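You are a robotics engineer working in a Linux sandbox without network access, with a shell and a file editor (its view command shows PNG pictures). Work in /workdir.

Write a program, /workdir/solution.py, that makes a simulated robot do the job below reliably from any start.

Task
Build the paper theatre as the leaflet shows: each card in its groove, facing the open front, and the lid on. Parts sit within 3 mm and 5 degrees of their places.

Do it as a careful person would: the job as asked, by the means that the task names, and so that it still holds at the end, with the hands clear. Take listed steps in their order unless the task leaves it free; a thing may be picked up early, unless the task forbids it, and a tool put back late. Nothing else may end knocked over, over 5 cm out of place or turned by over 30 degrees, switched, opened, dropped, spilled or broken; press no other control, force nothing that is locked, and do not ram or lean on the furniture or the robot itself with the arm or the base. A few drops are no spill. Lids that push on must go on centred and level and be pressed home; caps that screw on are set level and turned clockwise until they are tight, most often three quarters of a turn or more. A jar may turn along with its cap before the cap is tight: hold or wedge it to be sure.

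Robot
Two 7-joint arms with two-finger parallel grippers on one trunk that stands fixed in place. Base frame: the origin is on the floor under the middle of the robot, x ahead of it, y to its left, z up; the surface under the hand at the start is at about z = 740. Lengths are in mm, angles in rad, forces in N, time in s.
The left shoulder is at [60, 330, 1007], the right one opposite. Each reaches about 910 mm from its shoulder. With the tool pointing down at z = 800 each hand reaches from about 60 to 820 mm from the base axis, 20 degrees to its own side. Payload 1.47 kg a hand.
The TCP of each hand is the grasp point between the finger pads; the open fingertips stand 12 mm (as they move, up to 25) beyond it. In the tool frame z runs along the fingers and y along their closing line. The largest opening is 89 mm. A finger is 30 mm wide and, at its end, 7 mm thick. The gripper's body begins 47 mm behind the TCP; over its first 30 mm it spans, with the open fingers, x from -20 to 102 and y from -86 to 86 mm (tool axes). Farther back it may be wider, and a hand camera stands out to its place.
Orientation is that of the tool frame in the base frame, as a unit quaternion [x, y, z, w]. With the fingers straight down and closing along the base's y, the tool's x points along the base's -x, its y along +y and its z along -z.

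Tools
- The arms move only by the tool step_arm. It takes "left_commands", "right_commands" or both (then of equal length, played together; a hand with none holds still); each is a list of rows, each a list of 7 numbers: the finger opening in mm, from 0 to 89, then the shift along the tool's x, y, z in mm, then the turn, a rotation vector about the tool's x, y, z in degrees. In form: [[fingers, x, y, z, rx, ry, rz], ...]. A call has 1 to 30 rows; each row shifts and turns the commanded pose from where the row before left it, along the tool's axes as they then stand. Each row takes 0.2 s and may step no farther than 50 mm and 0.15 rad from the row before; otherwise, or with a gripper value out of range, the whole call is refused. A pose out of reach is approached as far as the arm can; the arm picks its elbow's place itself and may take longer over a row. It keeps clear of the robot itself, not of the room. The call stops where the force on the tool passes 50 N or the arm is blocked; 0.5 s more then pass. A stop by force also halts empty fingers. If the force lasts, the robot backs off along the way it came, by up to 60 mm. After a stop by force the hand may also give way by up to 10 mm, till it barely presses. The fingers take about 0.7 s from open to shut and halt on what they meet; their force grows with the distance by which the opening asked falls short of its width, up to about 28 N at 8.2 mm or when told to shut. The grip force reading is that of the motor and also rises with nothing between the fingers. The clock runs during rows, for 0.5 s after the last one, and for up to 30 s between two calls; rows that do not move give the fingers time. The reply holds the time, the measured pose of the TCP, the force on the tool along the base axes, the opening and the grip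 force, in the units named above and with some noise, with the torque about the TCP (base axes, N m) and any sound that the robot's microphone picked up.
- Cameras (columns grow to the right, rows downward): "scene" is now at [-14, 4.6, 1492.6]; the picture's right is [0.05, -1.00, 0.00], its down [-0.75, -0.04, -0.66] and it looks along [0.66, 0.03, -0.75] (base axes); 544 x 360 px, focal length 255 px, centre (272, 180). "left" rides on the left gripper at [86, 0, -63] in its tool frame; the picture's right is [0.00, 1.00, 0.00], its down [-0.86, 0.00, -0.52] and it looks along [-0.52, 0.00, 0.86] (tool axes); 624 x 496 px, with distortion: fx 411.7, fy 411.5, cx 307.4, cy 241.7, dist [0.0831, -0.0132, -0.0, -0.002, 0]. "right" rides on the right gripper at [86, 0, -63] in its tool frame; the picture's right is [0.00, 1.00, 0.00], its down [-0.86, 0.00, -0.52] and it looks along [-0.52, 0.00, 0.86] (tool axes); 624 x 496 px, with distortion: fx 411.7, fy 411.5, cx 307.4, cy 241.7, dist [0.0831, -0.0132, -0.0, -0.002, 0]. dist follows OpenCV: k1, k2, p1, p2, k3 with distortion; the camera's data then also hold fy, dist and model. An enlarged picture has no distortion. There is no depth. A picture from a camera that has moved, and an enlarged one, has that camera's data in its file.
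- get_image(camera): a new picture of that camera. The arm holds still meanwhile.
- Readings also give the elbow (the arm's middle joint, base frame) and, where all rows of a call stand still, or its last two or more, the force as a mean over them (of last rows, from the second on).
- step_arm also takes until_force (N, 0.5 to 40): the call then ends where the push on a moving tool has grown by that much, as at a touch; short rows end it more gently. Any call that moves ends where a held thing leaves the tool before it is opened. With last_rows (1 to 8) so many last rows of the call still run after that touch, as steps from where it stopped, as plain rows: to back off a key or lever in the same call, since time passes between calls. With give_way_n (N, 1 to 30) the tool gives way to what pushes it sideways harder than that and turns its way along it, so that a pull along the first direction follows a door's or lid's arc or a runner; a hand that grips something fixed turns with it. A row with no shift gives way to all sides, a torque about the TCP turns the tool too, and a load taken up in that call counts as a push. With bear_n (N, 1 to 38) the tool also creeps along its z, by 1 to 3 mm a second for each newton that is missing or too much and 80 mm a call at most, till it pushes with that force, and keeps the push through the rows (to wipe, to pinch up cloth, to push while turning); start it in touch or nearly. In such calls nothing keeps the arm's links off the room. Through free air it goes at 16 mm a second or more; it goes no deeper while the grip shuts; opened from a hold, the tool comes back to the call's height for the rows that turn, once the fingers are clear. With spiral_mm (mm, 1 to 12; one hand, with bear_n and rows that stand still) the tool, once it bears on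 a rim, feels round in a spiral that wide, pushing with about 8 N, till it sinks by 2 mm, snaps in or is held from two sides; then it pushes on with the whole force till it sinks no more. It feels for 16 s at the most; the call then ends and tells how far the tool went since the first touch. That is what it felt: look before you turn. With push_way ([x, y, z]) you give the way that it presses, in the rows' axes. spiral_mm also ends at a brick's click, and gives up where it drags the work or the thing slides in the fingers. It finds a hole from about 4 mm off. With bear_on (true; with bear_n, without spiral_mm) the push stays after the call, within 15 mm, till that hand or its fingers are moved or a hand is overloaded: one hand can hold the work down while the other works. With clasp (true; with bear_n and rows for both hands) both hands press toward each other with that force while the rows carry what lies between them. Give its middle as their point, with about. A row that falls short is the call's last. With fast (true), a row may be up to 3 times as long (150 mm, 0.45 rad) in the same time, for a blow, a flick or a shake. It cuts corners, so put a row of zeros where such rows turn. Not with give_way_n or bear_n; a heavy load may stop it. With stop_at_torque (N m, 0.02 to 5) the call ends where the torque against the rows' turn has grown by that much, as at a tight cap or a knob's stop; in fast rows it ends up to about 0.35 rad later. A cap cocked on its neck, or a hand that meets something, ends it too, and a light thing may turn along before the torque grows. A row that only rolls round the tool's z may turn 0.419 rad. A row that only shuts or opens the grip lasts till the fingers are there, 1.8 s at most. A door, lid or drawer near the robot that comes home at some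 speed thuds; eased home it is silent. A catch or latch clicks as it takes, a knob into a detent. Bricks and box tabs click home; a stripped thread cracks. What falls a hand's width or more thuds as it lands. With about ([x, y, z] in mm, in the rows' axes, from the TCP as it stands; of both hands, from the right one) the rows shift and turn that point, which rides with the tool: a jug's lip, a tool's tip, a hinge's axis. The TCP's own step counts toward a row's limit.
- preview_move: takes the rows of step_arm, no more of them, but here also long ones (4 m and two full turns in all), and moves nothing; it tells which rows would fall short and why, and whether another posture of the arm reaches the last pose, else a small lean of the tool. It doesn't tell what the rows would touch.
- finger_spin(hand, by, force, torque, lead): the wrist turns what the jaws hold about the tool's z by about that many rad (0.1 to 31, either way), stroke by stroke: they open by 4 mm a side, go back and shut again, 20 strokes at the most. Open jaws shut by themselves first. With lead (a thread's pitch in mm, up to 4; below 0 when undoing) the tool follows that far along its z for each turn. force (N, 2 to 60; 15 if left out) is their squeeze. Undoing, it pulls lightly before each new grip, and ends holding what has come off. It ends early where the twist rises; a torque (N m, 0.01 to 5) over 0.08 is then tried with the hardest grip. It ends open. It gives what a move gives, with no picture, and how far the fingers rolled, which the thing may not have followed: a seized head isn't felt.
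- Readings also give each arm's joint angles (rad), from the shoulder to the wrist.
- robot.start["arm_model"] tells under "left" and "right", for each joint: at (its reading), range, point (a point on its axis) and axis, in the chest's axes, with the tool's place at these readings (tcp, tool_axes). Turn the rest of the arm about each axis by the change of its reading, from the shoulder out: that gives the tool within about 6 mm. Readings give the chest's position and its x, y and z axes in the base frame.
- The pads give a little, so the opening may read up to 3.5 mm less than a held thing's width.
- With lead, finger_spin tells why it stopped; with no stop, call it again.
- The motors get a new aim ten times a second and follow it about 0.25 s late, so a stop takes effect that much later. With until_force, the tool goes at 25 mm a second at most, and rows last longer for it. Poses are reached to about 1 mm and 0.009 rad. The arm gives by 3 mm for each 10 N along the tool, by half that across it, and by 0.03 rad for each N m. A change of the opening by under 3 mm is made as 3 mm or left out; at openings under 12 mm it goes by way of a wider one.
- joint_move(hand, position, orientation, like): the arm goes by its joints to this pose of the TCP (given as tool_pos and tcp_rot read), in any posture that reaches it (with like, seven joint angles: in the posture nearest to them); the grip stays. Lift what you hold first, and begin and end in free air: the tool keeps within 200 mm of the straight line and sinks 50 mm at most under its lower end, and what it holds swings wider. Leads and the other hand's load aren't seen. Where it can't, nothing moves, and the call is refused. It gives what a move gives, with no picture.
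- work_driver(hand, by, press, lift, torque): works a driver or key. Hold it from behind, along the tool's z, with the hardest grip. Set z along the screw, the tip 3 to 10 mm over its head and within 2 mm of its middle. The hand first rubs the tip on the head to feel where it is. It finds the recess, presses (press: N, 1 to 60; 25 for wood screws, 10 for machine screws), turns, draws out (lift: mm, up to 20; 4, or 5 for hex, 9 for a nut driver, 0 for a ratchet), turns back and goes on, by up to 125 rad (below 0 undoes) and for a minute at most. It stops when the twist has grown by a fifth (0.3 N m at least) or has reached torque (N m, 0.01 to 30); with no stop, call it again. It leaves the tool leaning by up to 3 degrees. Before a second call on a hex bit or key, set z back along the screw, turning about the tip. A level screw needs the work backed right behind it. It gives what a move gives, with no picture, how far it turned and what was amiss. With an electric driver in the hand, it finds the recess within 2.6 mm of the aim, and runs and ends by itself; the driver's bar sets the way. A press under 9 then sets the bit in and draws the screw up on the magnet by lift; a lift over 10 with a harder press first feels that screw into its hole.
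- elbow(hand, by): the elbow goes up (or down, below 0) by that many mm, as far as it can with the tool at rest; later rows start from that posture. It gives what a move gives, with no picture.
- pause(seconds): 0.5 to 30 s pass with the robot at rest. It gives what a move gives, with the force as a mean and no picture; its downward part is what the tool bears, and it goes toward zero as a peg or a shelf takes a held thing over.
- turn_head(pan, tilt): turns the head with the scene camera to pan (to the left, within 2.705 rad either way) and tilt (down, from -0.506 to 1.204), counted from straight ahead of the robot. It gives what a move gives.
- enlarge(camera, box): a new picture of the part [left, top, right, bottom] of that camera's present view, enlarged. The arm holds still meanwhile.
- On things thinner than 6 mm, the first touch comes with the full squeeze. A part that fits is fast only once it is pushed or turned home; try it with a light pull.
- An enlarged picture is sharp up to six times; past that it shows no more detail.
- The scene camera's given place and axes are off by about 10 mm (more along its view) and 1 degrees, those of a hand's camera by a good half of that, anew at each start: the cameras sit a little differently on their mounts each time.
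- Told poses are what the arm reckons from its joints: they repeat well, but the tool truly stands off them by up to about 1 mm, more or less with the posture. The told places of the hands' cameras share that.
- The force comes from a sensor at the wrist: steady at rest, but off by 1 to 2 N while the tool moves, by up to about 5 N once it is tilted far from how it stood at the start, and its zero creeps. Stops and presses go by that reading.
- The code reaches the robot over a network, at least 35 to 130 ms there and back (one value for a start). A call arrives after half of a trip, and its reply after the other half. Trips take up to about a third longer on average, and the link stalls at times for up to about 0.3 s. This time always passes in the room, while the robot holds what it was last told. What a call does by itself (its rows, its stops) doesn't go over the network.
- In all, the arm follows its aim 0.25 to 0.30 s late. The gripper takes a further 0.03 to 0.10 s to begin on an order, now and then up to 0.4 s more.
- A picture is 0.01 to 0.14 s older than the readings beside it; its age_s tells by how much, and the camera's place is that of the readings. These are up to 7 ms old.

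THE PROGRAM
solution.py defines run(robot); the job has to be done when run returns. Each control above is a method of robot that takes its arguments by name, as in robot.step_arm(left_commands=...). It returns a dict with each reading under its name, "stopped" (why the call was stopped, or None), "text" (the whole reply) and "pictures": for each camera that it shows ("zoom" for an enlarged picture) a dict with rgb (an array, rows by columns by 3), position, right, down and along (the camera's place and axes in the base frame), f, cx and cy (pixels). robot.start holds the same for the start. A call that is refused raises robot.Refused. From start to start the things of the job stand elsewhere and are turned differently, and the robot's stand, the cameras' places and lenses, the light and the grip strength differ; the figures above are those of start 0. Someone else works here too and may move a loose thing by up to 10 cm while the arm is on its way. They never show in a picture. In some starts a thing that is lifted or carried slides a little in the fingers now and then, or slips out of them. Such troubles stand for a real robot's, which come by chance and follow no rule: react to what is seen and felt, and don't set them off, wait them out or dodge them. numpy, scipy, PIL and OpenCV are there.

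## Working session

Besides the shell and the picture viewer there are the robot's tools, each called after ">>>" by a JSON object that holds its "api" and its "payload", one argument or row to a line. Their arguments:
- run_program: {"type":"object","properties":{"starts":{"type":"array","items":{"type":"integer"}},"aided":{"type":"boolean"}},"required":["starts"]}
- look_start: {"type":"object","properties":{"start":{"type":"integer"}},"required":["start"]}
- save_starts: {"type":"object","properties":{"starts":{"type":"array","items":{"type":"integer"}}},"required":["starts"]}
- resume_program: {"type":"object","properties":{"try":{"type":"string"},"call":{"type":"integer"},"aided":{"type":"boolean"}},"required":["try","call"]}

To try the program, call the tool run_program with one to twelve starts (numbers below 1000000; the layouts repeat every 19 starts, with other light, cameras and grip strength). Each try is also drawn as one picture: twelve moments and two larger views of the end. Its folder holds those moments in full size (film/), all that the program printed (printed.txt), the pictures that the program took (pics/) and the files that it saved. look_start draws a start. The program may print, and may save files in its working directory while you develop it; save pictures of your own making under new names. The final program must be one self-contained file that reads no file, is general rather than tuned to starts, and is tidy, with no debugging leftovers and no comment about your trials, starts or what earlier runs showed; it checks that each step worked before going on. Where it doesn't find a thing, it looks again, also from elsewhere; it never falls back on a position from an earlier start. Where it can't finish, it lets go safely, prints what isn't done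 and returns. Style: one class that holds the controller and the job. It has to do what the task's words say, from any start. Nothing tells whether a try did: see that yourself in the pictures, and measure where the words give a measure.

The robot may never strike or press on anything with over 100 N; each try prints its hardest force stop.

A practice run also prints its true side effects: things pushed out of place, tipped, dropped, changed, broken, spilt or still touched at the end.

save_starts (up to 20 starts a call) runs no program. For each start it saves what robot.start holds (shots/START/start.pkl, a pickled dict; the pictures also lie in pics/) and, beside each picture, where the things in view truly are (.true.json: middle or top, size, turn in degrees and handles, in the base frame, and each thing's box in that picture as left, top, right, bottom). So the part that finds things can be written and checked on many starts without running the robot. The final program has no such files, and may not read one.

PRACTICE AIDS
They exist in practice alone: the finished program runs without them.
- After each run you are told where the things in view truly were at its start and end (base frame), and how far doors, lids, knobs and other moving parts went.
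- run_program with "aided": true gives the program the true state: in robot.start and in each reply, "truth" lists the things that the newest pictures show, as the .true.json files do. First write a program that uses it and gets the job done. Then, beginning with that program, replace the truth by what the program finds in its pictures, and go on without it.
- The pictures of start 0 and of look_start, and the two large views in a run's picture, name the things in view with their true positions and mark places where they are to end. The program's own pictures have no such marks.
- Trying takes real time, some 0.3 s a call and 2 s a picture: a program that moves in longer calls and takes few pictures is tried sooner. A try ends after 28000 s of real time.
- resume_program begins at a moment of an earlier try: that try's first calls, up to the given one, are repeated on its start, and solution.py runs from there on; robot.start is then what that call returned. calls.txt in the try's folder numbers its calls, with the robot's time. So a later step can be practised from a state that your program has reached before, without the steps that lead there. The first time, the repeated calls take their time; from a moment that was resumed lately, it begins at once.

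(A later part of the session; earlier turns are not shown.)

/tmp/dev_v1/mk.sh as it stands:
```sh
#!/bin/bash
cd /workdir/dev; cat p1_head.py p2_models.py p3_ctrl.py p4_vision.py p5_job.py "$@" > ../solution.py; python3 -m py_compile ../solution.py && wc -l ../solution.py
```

>>> {"api": "run_program", "payload": {
  "starts": [348,356,357,360,361,362,363,364,365,366,367,368],
  "aided": true
}}

```text
start 348: the program ran to its end; ended at 1431 s after 656 calls; force stops 0; side effects: none; picture: runs/085_start348/film.png
truly, at the start (base frame, mm): theatre case middle [608.0, 122.0, 791.0], turned 88.0 degrees; sky card middle [705.0, -291.0, 791.0], turned -90.0 degrees; mountain card middle [563.0, 312.0, 791.0], turned -90.0 degrees; pine card middle [642.0, 453.0, 791.0], turned -90.0 degrees; cottage card middle [610.0, -296.0, 791.0], turned -90.0 degrees; orchard card middle [487.0, 452.0, 791.0], turned -90.0 degrees; fence card middle [656.0, -156.0, 791.0], turned -90.0 degrees; arch card middle [721.0, 313.0, 791.0], turned -90.0 degrees; theatre lid middle [512.0, -166.0, 763.0], turned -90.0 degrees; paper theatre parts board middle [592.0, -221.0, 749.0], turned -90.0 degrees
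truly, at the end (base frame, mm): theatre case middle [450.0, 30.0, 791.0], turned -90.0 degrees; sky card middle [493.0, 30.0, 797.0], turned -90.0 degrees; mountain card middle [477.0, 30.0, 797.0], turned -90.0 degrees; pine card middle [462.0, 30.0, 797.0], turned -90.0 degrees; cottage card middle [448.0, 29.0, 797.0], turned -90.0 degrees; orchard card middle [432.0, 30.0, 797.0], turned -90.0 degrees; fence card middle [417.0, 30.0, 797.0], turned -90.0 degrees; arch card middle [402.0, 29.0, 797.0], turned -90.0 degrees; theatre lid middle [450.0, 30.0, 852.0], turned -90.0 degrees; paper theatre parts board middle [603.0, 382.0, 749.0], turned -90.0 degrees; paper theatre parts board middle [593.0, -221.0, 749.0], turned -91.0 degrees
Trying again, as the sky slipped out of the fingers.
Trying again, as the mountain slipped out of the fingers.
Trying again, as the fence slipped out of the fingers.
The theatre is built.

start 356: the program ran to its end; ended at 1266 s after 671 calls; force stops 0; side effects: theatre fence broken; picture: runs/085_start356/film.png
truly, at the start (base frame, mm): theatre case middle [706.0, 27.0, 791.0], turned -24.0 degrees; sky card middle [789.0, -358.0, 791.0], turned -84.0 degrees; mountain card middle [673.0, 213.0, 791.0], turned -91.0 degrees; pine card middle [755.0, 352.0, 791.0], turned -91.0 degrees; cottage card middle [695.0, -372.0, 791.0], turned -84.0 degrees; orchard card middle [600.0, 354.0, 791.0], turned -91.0 degrees; fence card middle [726.0, -228.0, 791.0], turned -84.0 degrees; arch card middle [831.0, 212.0, 791.0], turned -91.0 degrees; theatre lid middle [594.0, -263.0, 763.0], turned -176.0 degrees; paper theatre parts board middle [669.0, -300.0, 749.0], turned -84.0 degrees
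truly, at the end (base frame, mm): theatre case middle [451.0, 29.0, 791.0], turned -90.0 degrees; sky card middle [493.0, 29.0, 797.0], turned -90.0 degrees; mountain card middle [478.0, 29.0, 797.0], turned -90.0 degrees; pine card middle [464.0, 29.0, 797.0], turned -90.0 degrees; cottage card middle [448.0, 28.0, 797.0], turned -90.0 degrees; orchard card middle [433.0, 29.0, 797.0], turned -91.0 degrees; fence card middle [582.0, -480.0, 756.0], turned 131.0 degrees; arch card middle [832.0, 212.0, 791.0], turned -91.0 degrees; theatre lid middle [483.0, -421.0, 758.0], turned -145.0 degrees; paper theatre parts board middle [666.0, -300.0, 749.0], turned -84.0 degrees; paper theatre parts board middle [715.0, 283.0, 749.0], turned -91.0 degrees
Trying again, as the mountain slipped out of the fingers.
Trying again, as the orchard slipped out of the fingers.
Trying again, as the fence slipped out of the fingers.
Trying again, as the fence could not be lined up with the case.
Trying again, as the fence could not be lined up with the case.
Trying again, as the fence could not be lined up with the case.
Trying again, as the fence could not be lined up with the case.
Trying again, as the fence could not be lined up with the case.
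Trying again, as the fence could not be lined up with the case.
Trying again, as the fence could not be lined up with the case.
Given up, as the fence card could not be seated. Not in place: fence, arch, lid.

start 357: the program ran to its end; ended at 981 s after 447 calls; force stops 0; side effects: none; picture: runs/085_start357/film.png
truly, at the start (base frame, mm): theatre case middle [666.0, 2.0, 791.0], turned 69.0 degrees; sky card middle [735.0, -326.0, 791.0], turned -78.0 degrees; mountain card middle [614.0, 227.0, 791.0], turned -85.0 degrees; pine card middle [681.0, 373.0, 791.0], turned -85.0 degrees; cottage card middle [643.0, -352.0, 791.0], turned -78.0 degrees; orchard card middle [527.0, 360.0, 791.0], turned -85.0 degrees; fence card middle [657.0, -205.0, 791.0], turned -78.0 degrees; arch card middle [771.0, 240.0, 791.0], turned -85.0 degrees; theatre lid middle [519.0, -246.0, 763.0], turned -78.0 degrees; paper theatre parts board middle [649.0, 300.0, 749.0], turned -85.0 degrees; paper theatre parts board middle [609.0, -282.0, 749.0], turned -78.0 degrees
truly, at the end (base frame, mm): theatre case middle [449.0, 29.0, 791.0], turned -90.0 degrees; sky card middle [491.0, 30.0, 797.0], turned -90.0 degrees; mountain card middle [477.0, 29.0, 797.0], turned -90.0 degrees; pine card middle [462.0, 30.0, 797.0], turned -90.0 degrees; cottage card middle [447.0, 29.0, 797.0], turned -90.0 degrees; orchard card middle [431.0, 30.0, 797.0], turned -90.0 degrees; fence card middle [416.0, 30.0, 797.0], turned -90.0 degrees; arch card middle [401.0, 29.0, 797.0], turned -90.0 degrees; theatre lid middle [450.0, 29.0, 852.0], turned -90.0 degrees; paper theatre parts board middle [649.0, 300.0, 749.0], turned -85.0 degrees; paper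 theatre parts board middle [609.0, -282.0, 749.0], turned -78.0 degrees
truly, parts that move: carton front wall turns from 90 (shut) to 0 (open) degrees: 0 at the start, 0 to 0 on the way, 0 at the end; carton left front ear turns from 90 (shut) to 0 (open) degrees: -0 at the start, -0 to -0 on the way, -0 at the end
Trying again, as the cottage slipped out of the fingers.
Trying again, as the orchard slipped out of the fingers.
Trying again, as the fence slipped out of the fingers.
The theatre is built.

start 360: the program ran to its end; ended at 825 s after 381 calls; force stops 0; side effects: none; picture: runs/085_start360/film.png
truly, at the start (base frame, mm): theatre case middle [621.0, 55.0, 791.0], turned 66.0 degrees; sky card middle [686.0, -332.0, 791.0], turned -104.0 degrees; mountain card middle [577.0, 270.0, 791.0], turned -90.0 degrees; pine card middle [657.0, 410.0, 791.0], turned -90.0 degrees; cottage card middle [593.0, -314.0, 791.0], turned -104.0 degrees; orchard card middle [502.0, 410.0, 791.0], turned -90.0 degrees; fence card middle [671.0, -189.0, 791.0], turned -104.0 degrees; arch card middle [735.0, 270.0, 791.0], turned -90.0 degrees; theatre lid middle [529.0, -164.0, 763.0], turned -104.0 degrees; paper theatre parts board middle [593.0, -237.0, 749.0], turned -104.0 degrees; paper theatre parts board middle [618.0, 340.0, 749.0], turned -90.0 degrees
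truly, at the end (base frame, mm): theatre case middle [450.0, 30.0, 791.0], turned -90.0 degrees; sky card middle [492.0, 30.0, 797.0], turned -90.0 degrees; mountain card middle [476.0, 31.0, 797.0], turned -90.0 degrees; pine card middle [462.0, 31.0, 797.0], turned -90.0 degrees; cottage card middle [447.0, 30.0, 797.0], turned -90.0 degrees; orchard card middle [432.0, 31.0, 797.0], turned -90.0 degrees; fence card middle [417.0, 31.0, 797.0], turned -90.0 degrees; arch card middle [401.0, 31.0, 797.0], turned -90.0 degrees; theatre lid middle [450.0, 31.0, 852.0], turned -90.0 degrees; paper theatre parts board middle [618.0, 340.0, 749.0], turned -90.0 degrees; paper theatre parts board middle [593.0, -237.0, 749.0], turned -104.0 degrees
Trying again, as the sky slipped out of the fingers.
Trying again, as the cottage slipped out of the fingers.
Trying again, as the fence slipped out of the fingers.
The theatre is built.

start 361: the program ran to its end; ended at 892 s after 334 calls; force stops 0; side effects: none; picture: runs/085_start361/film.png
truly, at the start (base frame, mm): theatre case middle [691.0, 50.0, 791.0], turned -29.0 degrees; sky card middle [714.0, -336.0, 791.0], turned -97.0 degrees; mountain card middle [607.0, 251.0, 791.0], turned -97.0 degrees; pine card middle [704.0, 380.0, 791.0], turned -97.0 degrees; cottage card middle [619.0, -330.0, 791.0], turned -97.0 degrees; orchard card middle [550.0, 399.0, 791.0], turned -97.0 degrees; fence card middle [680.0, -196.0, 791.0], turned -97.0 degrees; arch card middle [764.0, 231.0, 791.0], turned -97.0 degrees; theatre lid middle [536.0, -189.0, 763.0], turned -97.0 degrees; paper theatre parts board middle [609.0, -253.0, 749.0], turned -97.0 degrees; paper theatre parts board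 middle [657.0, 315.0, 749.0], turned -97.0 degrees
truly, at the end (base frame, mm): theatre case middle [448.0, 31.0, 791.0], turned -90.0 degrees; sky card middle [564.0, 111.0, 741.0], turned -102.0 degrees; mountain card middle [607.0, 251.0, 791.0], turned -97.0 degrees; pine card middle [704.0, 380.0, 791.0], turned -97.0 degrees; cottage card middle [619.0, -330.0, 791.0], turned -97.0 degrees; orchard card middle [550.0, 399.0, 791.0], turned -97.0 degrees; fence card middle [680.0, -196.0, 791.0], turned -97.0 degrees; arch card middle [764.0, 231.0, 791.0], turned -97.0 degrees; theatre lid middle [536.0, -189.0, 763.0], turned -97.0 degrees; paper theatre parts board middle [657.0, 315.0, 749.0], turned -97.0 degrees; paper theatre parts board middle [609.0, -253.0, 749.0], turned -97.0 degrees
Trying again, as the sky slipped out of the fingers.
Given up, as the sky card could not be taken up. Not in place: sky, mountain, pine, cottage, orchard, fence, arch, lid.

start 362: the program ran to its end; ended at 176 s after 85 calls; force stops 0; side effects: none; picture: runs/085_start362/film.png
truly, at the start (base frame, mm): theatre case middle [598.0, 101.0, 791.0], turned -139.0 degrees; sky card middle [670.0, -292.0, 791.0], turned -90.0 degrees; mountain card middle [576.0, 284.0, 791.0], turned -84.0 degrees; pine card middle [642.0, 431.0, 791.0], turned -84.0 degrees; cottage card middle [575.0, -296.0, 791.0], turned -90.0 degrees; orchard card middle [488.0, 416.0, 791.0], turned -84.0 degrees; fence card middle [621.0, -157.0, 791.0], turned -90.0 degrees; arch card middle [734.0, 300.0, 791.0], turned -84.0 degrees; theatre lid middle [478.0, -165.0, 763.0], turned -90.0 degrees; paper theatre parts board middle [611.0, 358.0, 749.0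], turned -84.0 degrees
truly, at the end (base frame, mm): theatre case middle [451.0, 31.0, 791.0], turned -90.0 degrees; sky card middle [557.0, 13.0, 741.0], turned -90.0 degrees; mountain card middle [576.0, 284.0, 791.0], turned -84.0 degrees; pine card middle [642.0, 431.0, 791.0], turned -84.0 degrees; cottage card middle [575.0, -296.0, 791.0], turned -90.0 degrees; orchard card middle [488.0, 416.0, 791.0], turned -84.0 degrees; fence card middle [621.0, -157.0, 791.0], turned -90.0 degrees; arch card middle [734.0, 300.0, 791.0], turned -84.0 degrees; theatre lid middle [478.0, -165.0, 763.0], turned -90.0 degrees; paper theatre parts board middle [611.0, 358.0, 749.0], turned -84.0 degrees; paper theatre parts board middle [557.0, -221.0, 749.0], turned -90.0 degrees
Trying again, as the sky slipped out of the fingers.
Given up, as the sky card could not be taken up. Not in place: sky, mountain, pine, cottage, orchard, fence, arch, lid.

start 363: the program ran to its end; ended at 545 s after 269 calls; force stops 0; side effects: none; picture: runs/085_start363/film.png
truly, at the start (base frame, mm): theatre case middle [648.0, 136.0, 791.0], turned -84.0 degrees; sky card middle [747.0, -169.0, 791.0], turned -81.0 degrees; mountain card middle [609.0, 393.0, 791.0], turned -83.0 degrees; pine card middle [672.0, 542.0, 791.0], turned -83.0 degrees; cottage card middle [654.0, -188.0, 791.0], turned -81.0 degrees; orchard card middle [518.0, 524.0, 791.0], turned -83.0 degrees; fence card middle [678.0, -43.0, 791.0], turned -81.0 degrees; arch card middle [766.0, 412.0, 791.0], turned -83.0 degrees; theatre lid middle [550.0, -82.0, 763.0], turned -173.0 degrees; paper theatre parts board middle [624.0, -117.0, 749.0], turned -81.0 degrees
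truly, at the end (base frame, mm): theatre case middle [399.0, 79.0, 791.0], turned -90.0 degrees; sky card middle [441.0, 79.0, 797.0], turned -90.0 degrees; mountain card middle [426.0, 80.0, 797.0], turned -90.0 degrees; pine card middle [411.0, 79.0, 797.0], turned -90.0 degrees; cottage card middle [396.0, 80.0, 797.0], turned -90.0 degrees; orchard card middle [381.0, 79.0, 797.0], turned -89.0 degrees; fence card middle [366.0, 79.0, 797.0], turned -90.0 degrees; arch card middle [351.0, 80.0, 797.0], turned -89.0 degrees; theatre lid middle [400.0, 80.0, 852.0], turned -90.0 degrees; paper theatre parts board middle [642.0, 468.0, 749.0], turned -83.0 degrees
Trying again, as the mountain slipped out of the fingers.
Trying again, as the cottage slipped out of the fingers.
Trying again, as the orchard slipped out of the fingers.
The theatre is built.

start 364: the program ran to its end; ended at 2401 s after 1001 calls; force stops 1, the hardest at 50 N; side effects: none; picture: runs/085_start364/film.png
truly, at the start (base frame, mm): theatre case middle [615.0, 78.0, 791.0], turned -67.0 degrees; sky card middle [676.0, -262.0, 791.0], turned -92.0 degrees; mountain card middle [579.0, 294.0, 791.0], turned -88.0 degrees; pine card middle [654.0, 437.0, 791.0], turned -88.0 degrees; cottage card middle [581.0, -263.0, 791.0], turned -92.0 degrees; orchard card middle [499.0, 431.0, 791.0], turned -88.0 degrees; fence card middle [631.0, -125.0, 791.0], turned -92.0 degrees; arch card middle [737.0, 300.0, 791.0], turned -88.0 degrees; theatre lid middle [487.0, -129.0, 763.0], turned -92.0 degrees; paper theatre parts board middle [565.0, -188.0, 749.0], turned -92.0 degrees; paper theatre parts board middle [618.0, 366.0, 749.0], turned -88.0 degrees
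truly, at the end (base frame, mm): theatre case middle [449.0, 59.0, 791.0], turned -90.0 degrees; sky card middle [490.0, 60.0, 797.0], turned -90.0 degrees; mountain card middle [476.0, 60.0, 797.0], turned -90.0 degrees; pine card middle [461.0, 60.0, 797.0], turned -89.0 degrees; cottage card middle [446.0, 60.0, 797.0], turned -90.0 degrees; orchard card middle [431.0, 59.0, 797.0], turned -90.0 degrees; fence card middle [416.0, 60.0, 797.0], turned -90.0 degrees; arch card middle [579.0, 144.0, 741.0], turned -122.0 degrees; theatre lid middle [487.0, -129.0, 763.0], turned -92.0 degrees; paper theatre parts board middle [589.0, 339.0, 750.0], turned -100.0 degrees; paper theatre leaflet middle [896.0, 118.0, 873.0], turned -90.0 degrees; paper theatre parts board middle [565.0, -188.0, 749.0], turned -92.0 degrees
Trying again, as the sky slipped out of the fingers.
Trying again, as the orchard slipped out of the fingers.
Trying again, as the arch slipped out of the fingers.
Trying again, as a place is out of the right arm's reach.
Given up, as time cap. Not in place: arch, lid.
LookupError: time cap

start 365: the program ran to its end; ended at 1461 s after 670 calls; force stops 0; side effects: none; picture: runs/085_start365/film.png
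truly, at the start (base frame, mm): theatre case middle [640.0, 72.0, 791.0], turned 116.0 degrees; sky card middle [693.0, -284.0, 791.0], turned -97.0 degrees; mountain card middle [571.0, 312.0, 791.0], turned -92.0 degrees; pine card middle [657.0, 449.0, 791.0], turned -92.0 degrees; cottage card middle [598.0, -277.0, 791.0], turned -97.0 degrees; orchard card middle [502.0, 456.0, 791.0], turned -92.0 degrees; fence card middle [660.0, -144.0, 791.0], turned -97.0 degrees; arch card middle [729.0, 306.0, 791.0], turned -92.0 degrees; theatre lid middle [516.0, -136.0, 763.0], turned -97.0 degrees; paper theatre parts board middle [589.0, -200.0, 749.0], turned -97.0 degrees
truly, at the end (base frame, mm): theatre case middle [439.0, 48.0, 791.0], turned -90.0 degrees; sky card middle [481.0, 48.0, 797.0], turned -90.0 degrees; mountain card middle [466.0, 48.0, 797.0], turned -90.0 degrees; pine card middle [451.0, 47.0, 797.0], turned -89.0 degrees; cottage card middle [436.0, 47.0, 797.0], turned -90.0 degrees; orchard card middle [420.0, 48.0, 797.0], turned -90.0 degrees; fence card middle [406.0, 48.0, 797.0], turned -90.0 degrees; arch card middle [391.0, 47.0, 797.0], turned -90.0 degrees; theatre lid middle [439.0, 48.0, 852.0], turned -89.0 degrees; paper theatre parts board middle [615.0, 381.0, 749.0], turned -93.0 degrees; paper theatre parts board middle [589.0, -200.0, 749.0], turned -97.0 degrees
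Trying again, as the mountain slipped out of the fingers.
Trying again, as the orchard slipped out of the fingers.
Trying again, as the arch slipped out of the fingers.
The theatre is built.

start 366: the program ran to its end; ended at 1354 s after 602 calls; force stops 1, the hardest at 50 N; side effects: none; picture: runs/085_start366/film.png
truly, at the start (base frame, mm): theatre case middle [712.0, 101.0, 791.0], turned 119.0 degrees; sky card middle [825.0, -277.0, 791.0], turned -83.0 degrees; mountain card middle [660.0, 319.0, 791.0], turned -93.0 degrees; pine card middle [747.0, 455.0, 791.0], turned -93.0 degrees; cottage card middle [732.0, -294.0, 791.0], turned -83.0 degrees; orchard card middle [592.0, 463.0, 791.0], turned -93.0 degrees; fence card middle [758.0, -150.0, 791.0], turned -83.0 degrees; arch card middle [818.0, 311.0, 791.0], turned -93.0 degrees; theatre lid middle [617.0, -178.0, 763.0], turned -83.0 degrees
truly, at the end (base frame, mm): theatre case middle [442.0, 27.0, 791.0], turned -85.0 degrees; sky card middle [484.0, 31.0, 797.0], turned -85.0 degrees; mountain card middle [469.0, 29.0, 797.0], turned -85.0 degrees; pine card middle [454.0, 28.0, 797.0], turned -85.0 degrees; cottage card middle [439.0, 27.0, 797.0], turned -85.0 degrees; orchard card middle [424.0, 25.0, 797.0], turned -85.0 degrees; fence card middle [409.0, 25.0, 797.0], turned -85.0 degrees; arch card middle [394.0, 23.0, 797.0], turned -85.0 degrees; theatre lid middle [443.0, 27.0, 852.0], turned -85.0 degrees; paper theatre parts board middle [700.0, 387.0, 749.0], turned -93.0 degrees; paper theatre parts board middle [702.0, -227.0, 749.0], turned -83.0 degrees
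Trying again, as the sky slipped out of the fingers.
Trying again, as the mountain slipped out of the fingers.
Trying again, as the fence slipped out of the fingers.
The theatre is built.

start 367: the program ran to its end; ended at 939 s after 429 calls; force stops 0; side effects: none; picture: runs/085_start367/film.png
truly, at the start (base frame, mm): theatre case middle [608.0, 122.0, 791.0], turned 88.0 degrees; sky card middle [705.0, -291.0, 791.0], turned -90.0 degrees; mountain card middle [563.0, 312.0, 791.0], turned -90.0 degrees; pine card middle [642.0, 453.0, 791.0], turned -90.0 degrees; cottage card middle [610.0, -296.0, 791.0], turned -90.0 degrees; orchard card middle [487.0, 452.0, 791.0], turned -90.0 degrees; fence card middle [656.0, -156.0, 791.0], turned -90.0 degrees; arch card middle [721.0, 313.0, 791.0], turned -90.0 degrees; theatre lid middle [512.0, -166.0, 763.0], turned -90.0 degrees; paper theatre parts board middle [604.0, 382.0, 749.0], turned -90.0 degrees
truly, at the end (base frame, mm): theatre case middle [449.0, 31.0, 791.0], turned -91.0 degrees; sky card middle [491.0, 30.0, 797.0], turned -91.0 degrees; mountain card middle [476.0, 30.0, 797.0], turned -90.0 degrees; pine card middle [461.0, 30.0, 797.0], turned -91.0 degrees; cottage card middle [446.0, 31.0, 797.0], turned -91.0 degrees; orchard card middle [431.0, 31.0, 797.0], turned -91.0 degrees; fence card middle [416.0, 32.0, 797.0], turned -91.0 degrees; arch card middle [401.0, 31.0, 797.0], turned -91.0 degrees; theatre lid middle [449.0, 31.0, 852.0], turned -90.0 degrees; paper theatre parts board middle [604.0, 382.0, 749.0], turned -90.0 degrees; paper theatre parts board middle [603.0, -229.0, 749.0], turned -88.0 degrees
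Trying again, as the sky slipped out of the fingers.
Trying again, as the cottage slipped out of the fingers.
Trying again, as the fence slipped out of the fingers.
The theatre is built.

start 368: the program ran to its end; ended at 976 s after 465 calls; force stops 0; side effects: none; picture: runs/085_start368/film.png
truly, at the start (base frame, mm): theatre case middle [649.0, 111.0, 791.0], turned -41.0 degrees; sky card middle [712.0, -306.0, 791.0], turned -101.0 degrees; mountain card middle [615.0, 307.0, 791.0], turned -91.0 degrees; pine card middle [698.0, 445.0, 791.0], turned -91.0 degrees; cottage card middle [618.0, -292.0, 791.0], turned -101.0 degrees; orchard card middle [543.0, 448.0, 791.0], turned -91.0 degrees; fence card middle [690.0, -164.0, 791.0], turned -101.0 degrees; arch card middle [773.0, 304.0, 791.0], turned -91.0 degrees; theatre lid middle [547.0, -146.0, 763.0], turned -101.0 degrees; paper theatre parts board middle [614.0, -215.0, 749.0], turned -101.0 degrees; paper theatre parts board middle [658.0, 376.0, 749.0], turned -91.0 degrees
truly, at the end (base frame, mm): theatre case middle [452.0, 30.0, 791.0], turned -90.0 degrees; sky card middle [494.0, 30.0, 797.0], turned -90.0 degrees; mountain card middle [478.0, 31.0, 797.0], turned -90.0 degrees; pine card middle [464.0, 30.0, 797.0], turned -90.0 degrees; cottage card middle [448.0, 30.0, 797.0], turned -90.0 degrees; orchard card middle [434.0, 29.0, 797.0], turned -90.0 degrees; fence card middle [419.0, 30.0, 797.0], turned -90.0 degrees; arch card middle [773.0, 302.0, 791.0], turned -91.0 degrees; theatre lid middle [547.0, -146.0, 763.0], turned -101.0 degrees; paper theatre parts board middle [662.0, 375.0, 749.0], turned -91.0 degrees; paper theatre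 parts board middle [615.0, -215.0, 749.0], turned -101.0 degrees
Trying again, as the pine slipped out of the fingers.
Trying again, as the fence slipped out of the fingers.
Trying again, as the arch slipped out of the fingers.
Trying again, as a place is out of the left arm's reach.
Trying again, as a place is out of the left arm's reach.
Trying again, as a place is out of the left arm's reach.
Trying again, as a place is out of the left arm's reach.
Trying again, as a place is out of the left arm's reach.
Trying again, as a place is out of the right arm's reach.
Trying again, as a place is out of the left arm's reach.
Given up, as the arch card could not be seated. Not in place: arch, lid.
```

```bash
cd /workdir/dev; ls; wc -l p*.py; cat mk.sh; cat sm.sh; ./sm.sh 085
```

```text
backup_v1.py
base.py
cap.py
cases.py
casts.pkl
chk_053.png
chk_321.png
col.py
data.py
dbg2.py
debug.py
dims.py
e1.py
e10.py
e11.py
e12.py
e13.py
e14.py
e2.py
e3.py
e4.py
e5.py
e6.py
e7.py
e8.py
e9.py
ed.py
edges.pkl
fallen.pkl
final_053.py
final_068.py
h.py
inj.py
landings.pkl
last.py
lay.png
lay.py
lay2.py
lg.sh
lib.py
m.png
m2.png
mg.py
mk.sh
mm.png
mm.py
mont.py
p1_head.py
p2_models.py
p2_v2.py
p2_v4.py
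p3_ctrl.py
p4_vision.py
p5_job.py
p5_old.py
p6_old.py
p6_recover.py
p6_v2.py
p6_v3.py
p6_v4.py
p7_main.py
plot.py
raised.py
rs.sh
sm.sh
st.py
st2.py
t1.py
t10.py
t11.py
t12.py
t13.py
t14.py
t15.py
t16.py
t17.py
t18.py
t19.py
t2.py
t20.py
t21.py
t22.py
t23.out
t23.py
t24.py
t25.py
t26.py
t27.py
t28.py
t3.py
t30.py
t31.py
t32.py
t33.py
t34.py
t35.py
t36.py
t37.py
t38.py
t39.out
t39.py
t4.py
t40.py
t41.py
t42.py
t43.py
t44.py
t45.py
t46.py
t47.py
t5.py
t6.py
t7.py
t8.py
t9.py
tr.py
truth.py
tw.py
unused.py
v5
v6
v7
v8
vis0.py
x1.py
x10.py
x11.py
x12.py
x13.py
x14.py
x15.py
x16.py
x17.py
x18.py
x19.py
x2.py
x20.py
x21.py
x22.py
x23.py
x24.py
x25.py
x26.py
x3.py
x4.py
x5.py
x6.py
x7.py
x8.py
x9.py
    80 p1_head.py
   399 p2_models.py
   363 p2_v2.py
   392 p2_v4.py
   185 p3_ctrl.py
   162 p4_vision.py
   403 p5_job.py
   333 p5_old.py
   248 p6_old.py
   455 p6_recover.py
   381 p6_v2.py
   377 p6_v3.py
   388 p6_v4.py
    31 p7_main.py
    10 plot.py
  4207 total
#!/bin/bash
cd /workdir/dev; cat p1_head.py p2_models.py p3_ctrl.py p4_vision.py p5_job.py p6_recover.py p7_main.py "$@" > ../solution.py
[ $# = 0 ] && sed -i '/^ *self\.note(/d' ../solution.py
python3 -m py_compile ../solution.py && wc -l ../solution.py
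#!/bin/bash
# summary of a batch: ./sm.sh 036
for d in /workdir/runs/$1_*; do python3 - $d <<'P'
import sys,re
L=open(sys.argv[1]+'/log.txt').read().splitlines(); out=sys.argv[1].split('/')[-1]+':'
for l in L:
    w=l.split()
    if len(w)<3: continue
    if w[2]=='INJECT': out+=f'\n  {w[1]} {w[3]} {w[4]}:'
    elif w[2]=='find_fallen' and (not out.endswith(')')) and '<' in l: p=[float(x) for x in l[l.rindex('<')+1:].split()[:3]]; last=f' ({p[0]:.0f},{p[1]:.0f},{p[2]-740:.0f})'; out+=last if out[-1] in ':-.' else ''
    elif w[2]=='grasp' and w[3]!='None': out+=f' {w[3][0]}{w[5]}{"p" if w[6]=="b0" else "s"}'
    elif w[2]=='pick_up': out+='+' if w[-1]=='True' else '-'
    elif w[2]=='plan_route': out+=f' plan{l.count(chr(91))-1}'
    elif w[2]=='touched': out+=' D' if w[3]=='True' and abs(float(w[4]))<4 else ' d?'
    elif w[2]=='hand_over': out+=' H'
    elif w[2]=='card_is_seated' and out[-1] not in ':.' and w[-1]=='True': out+=' seated.'
    elif w[2]=='RAISED': out+=f' [{w[1]} '+' '.join(w[4:])+']'
    elif w[2:4]==['fallen','lid']: out+=f' lid?{w[4]},{w[5]}'
    elif w[2:4]==['lid','on']: out+=f' on:{w[4]}'
    elif 'Error' in l and 'raise' not in l: out+=' '+l
    elif 'limit' in l or ('STOP' in l and 'by as much' not in l and 'left the' not in l): out+=' !'+w[1]
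print(out)
P
done
085_start348:
  #61 sky 6/13: (585,-172,16) plan1 D ld10s+ H seated.
  #152 mountain 8/11: (552,203,4) plan2 D D D plan4 D D D D D D ld14s+ H H seated.
  #452 fence 5/11: (544,-76,14) plan1 D plan1 D plan1 D plan1 D plan1 D plan1 D rd10s+ H seated. on:1.00
085_start356:
  #76 mountain 8/10: (514,72,44) ld20.0p+ H H seated.
  #184 orchard 6/13: (493,249,0) plan4 D D D D D D ld14s+ H H seated.
  #375 fence 5/13: (596,-155,12) plan1 d? D ld14s+ H
085_start357:
  #113 cottage 6/14: (554,-243,29) ld8p+ H H seated.
  #182 orchard 9/12: (383,204,1) plan2 D ld14s- (323,166,1) D D D ld14s+ H H seated.
  #361 fence 10/12: (462,22,116) ld20.0p+ seated. on:1.00
085_start360:
  #59 sky 7/14: (614,-196,50) rd20.0p+ seated.
  #144 cottage 4/13: (538,-252,16) plan2 D plan2 D rd14s+ H H seated.
  #279 fence 8/12: (514,-25,48) rd20.0p+ H H seated. on:1.00
085_start361:
  #83 sky 10/14: (552,-46,4) plan4 D D plan3 D plan6 D plan1 D D plan1 D D plan4 D D D plan0 plan0 plan0 plan0
085_start362:
  #60 sky 12/13: (557,12,1) plan0 plan0
085_start363:
  #76 mountain 10/13: (463,154,44) ld20.0p+ seated.
  #146 cottage 6/13: (551,-103,18) rd10s+ H seated.
  #210 orchard 15/15: on:1.00
085_start364:
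  #61 sky 4/13: (637,-210,49) rd20.0p+ seated.
  #164 orchard 5/13: (434,331,4) plan4 D plan4 D D D D plan2 D D D D ld14s+ seated.
  #436 arch 3/14: (678,290,7) plan9 D D plan8 D plan3 D D D plan2 D plan4 D plan4 D D D D !#659 D D [#712 a place is out of the right arm's reach] plan5 D D plan4 D plan0 plan0 plan2 D plan2 D D D plan0 plan0 plan4 D D plan2 D D plan3 D LookupError: time cap
085_start365:
  #79 mountain 6/11: (478,189,4) plan5 D D D D D D D D ld14s+ seated.
  #320 orchard 6/14: (430,323,4) plan4 D plan4 D d? D D D D ld10s+ H H seated.
  #575 arch 5/14: (619,267,13) ld14s+ H H seated. on:1.00
085_start366:
  #63 sky 7/14: (669,-159,19) ld10s+ H seated.
  #125 mountain 9/12: (517,112,44) ld20.0p+ seated.
  #229 fence 7/13: (551,-53,4) plan5 D plan5 D plan6 D !#320 D D D D D D D D plan3 D D ld10s+ H H seated. on:1.00
085_start367:
  #59 sky 3/13: (657,-289,19) plan1 D D plan1 D rd10s- (725,-312,19) plan1 D rd14s+ H H seated.
  #262 cottage 13/13: (445,35,133) ld20.0p+ seated.
  #331 fence 7/11: (514,-39,47) rd20.0p+ H H seated. on:1.00
085_start368:
  #97 pine 3/15: (653,445,13) plan1 D ld14s+ H seated.
  #223 fence 7/12: (540,-42,54) rd20.0p+ H seated.
  #284 arch 13/15: (818,161,66) ld14s- [#357 a place is out of the left arm's reach] [#372 a place is out of the left arm's reach] [#385 a place is out of the left arm's reach] [#399 a place is out of the left arm's reach] [#414 a place is out of the left arm's reach] [#451 a place is out of the right arm's reach] [#463 a place is out of the left arm's reach]
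```

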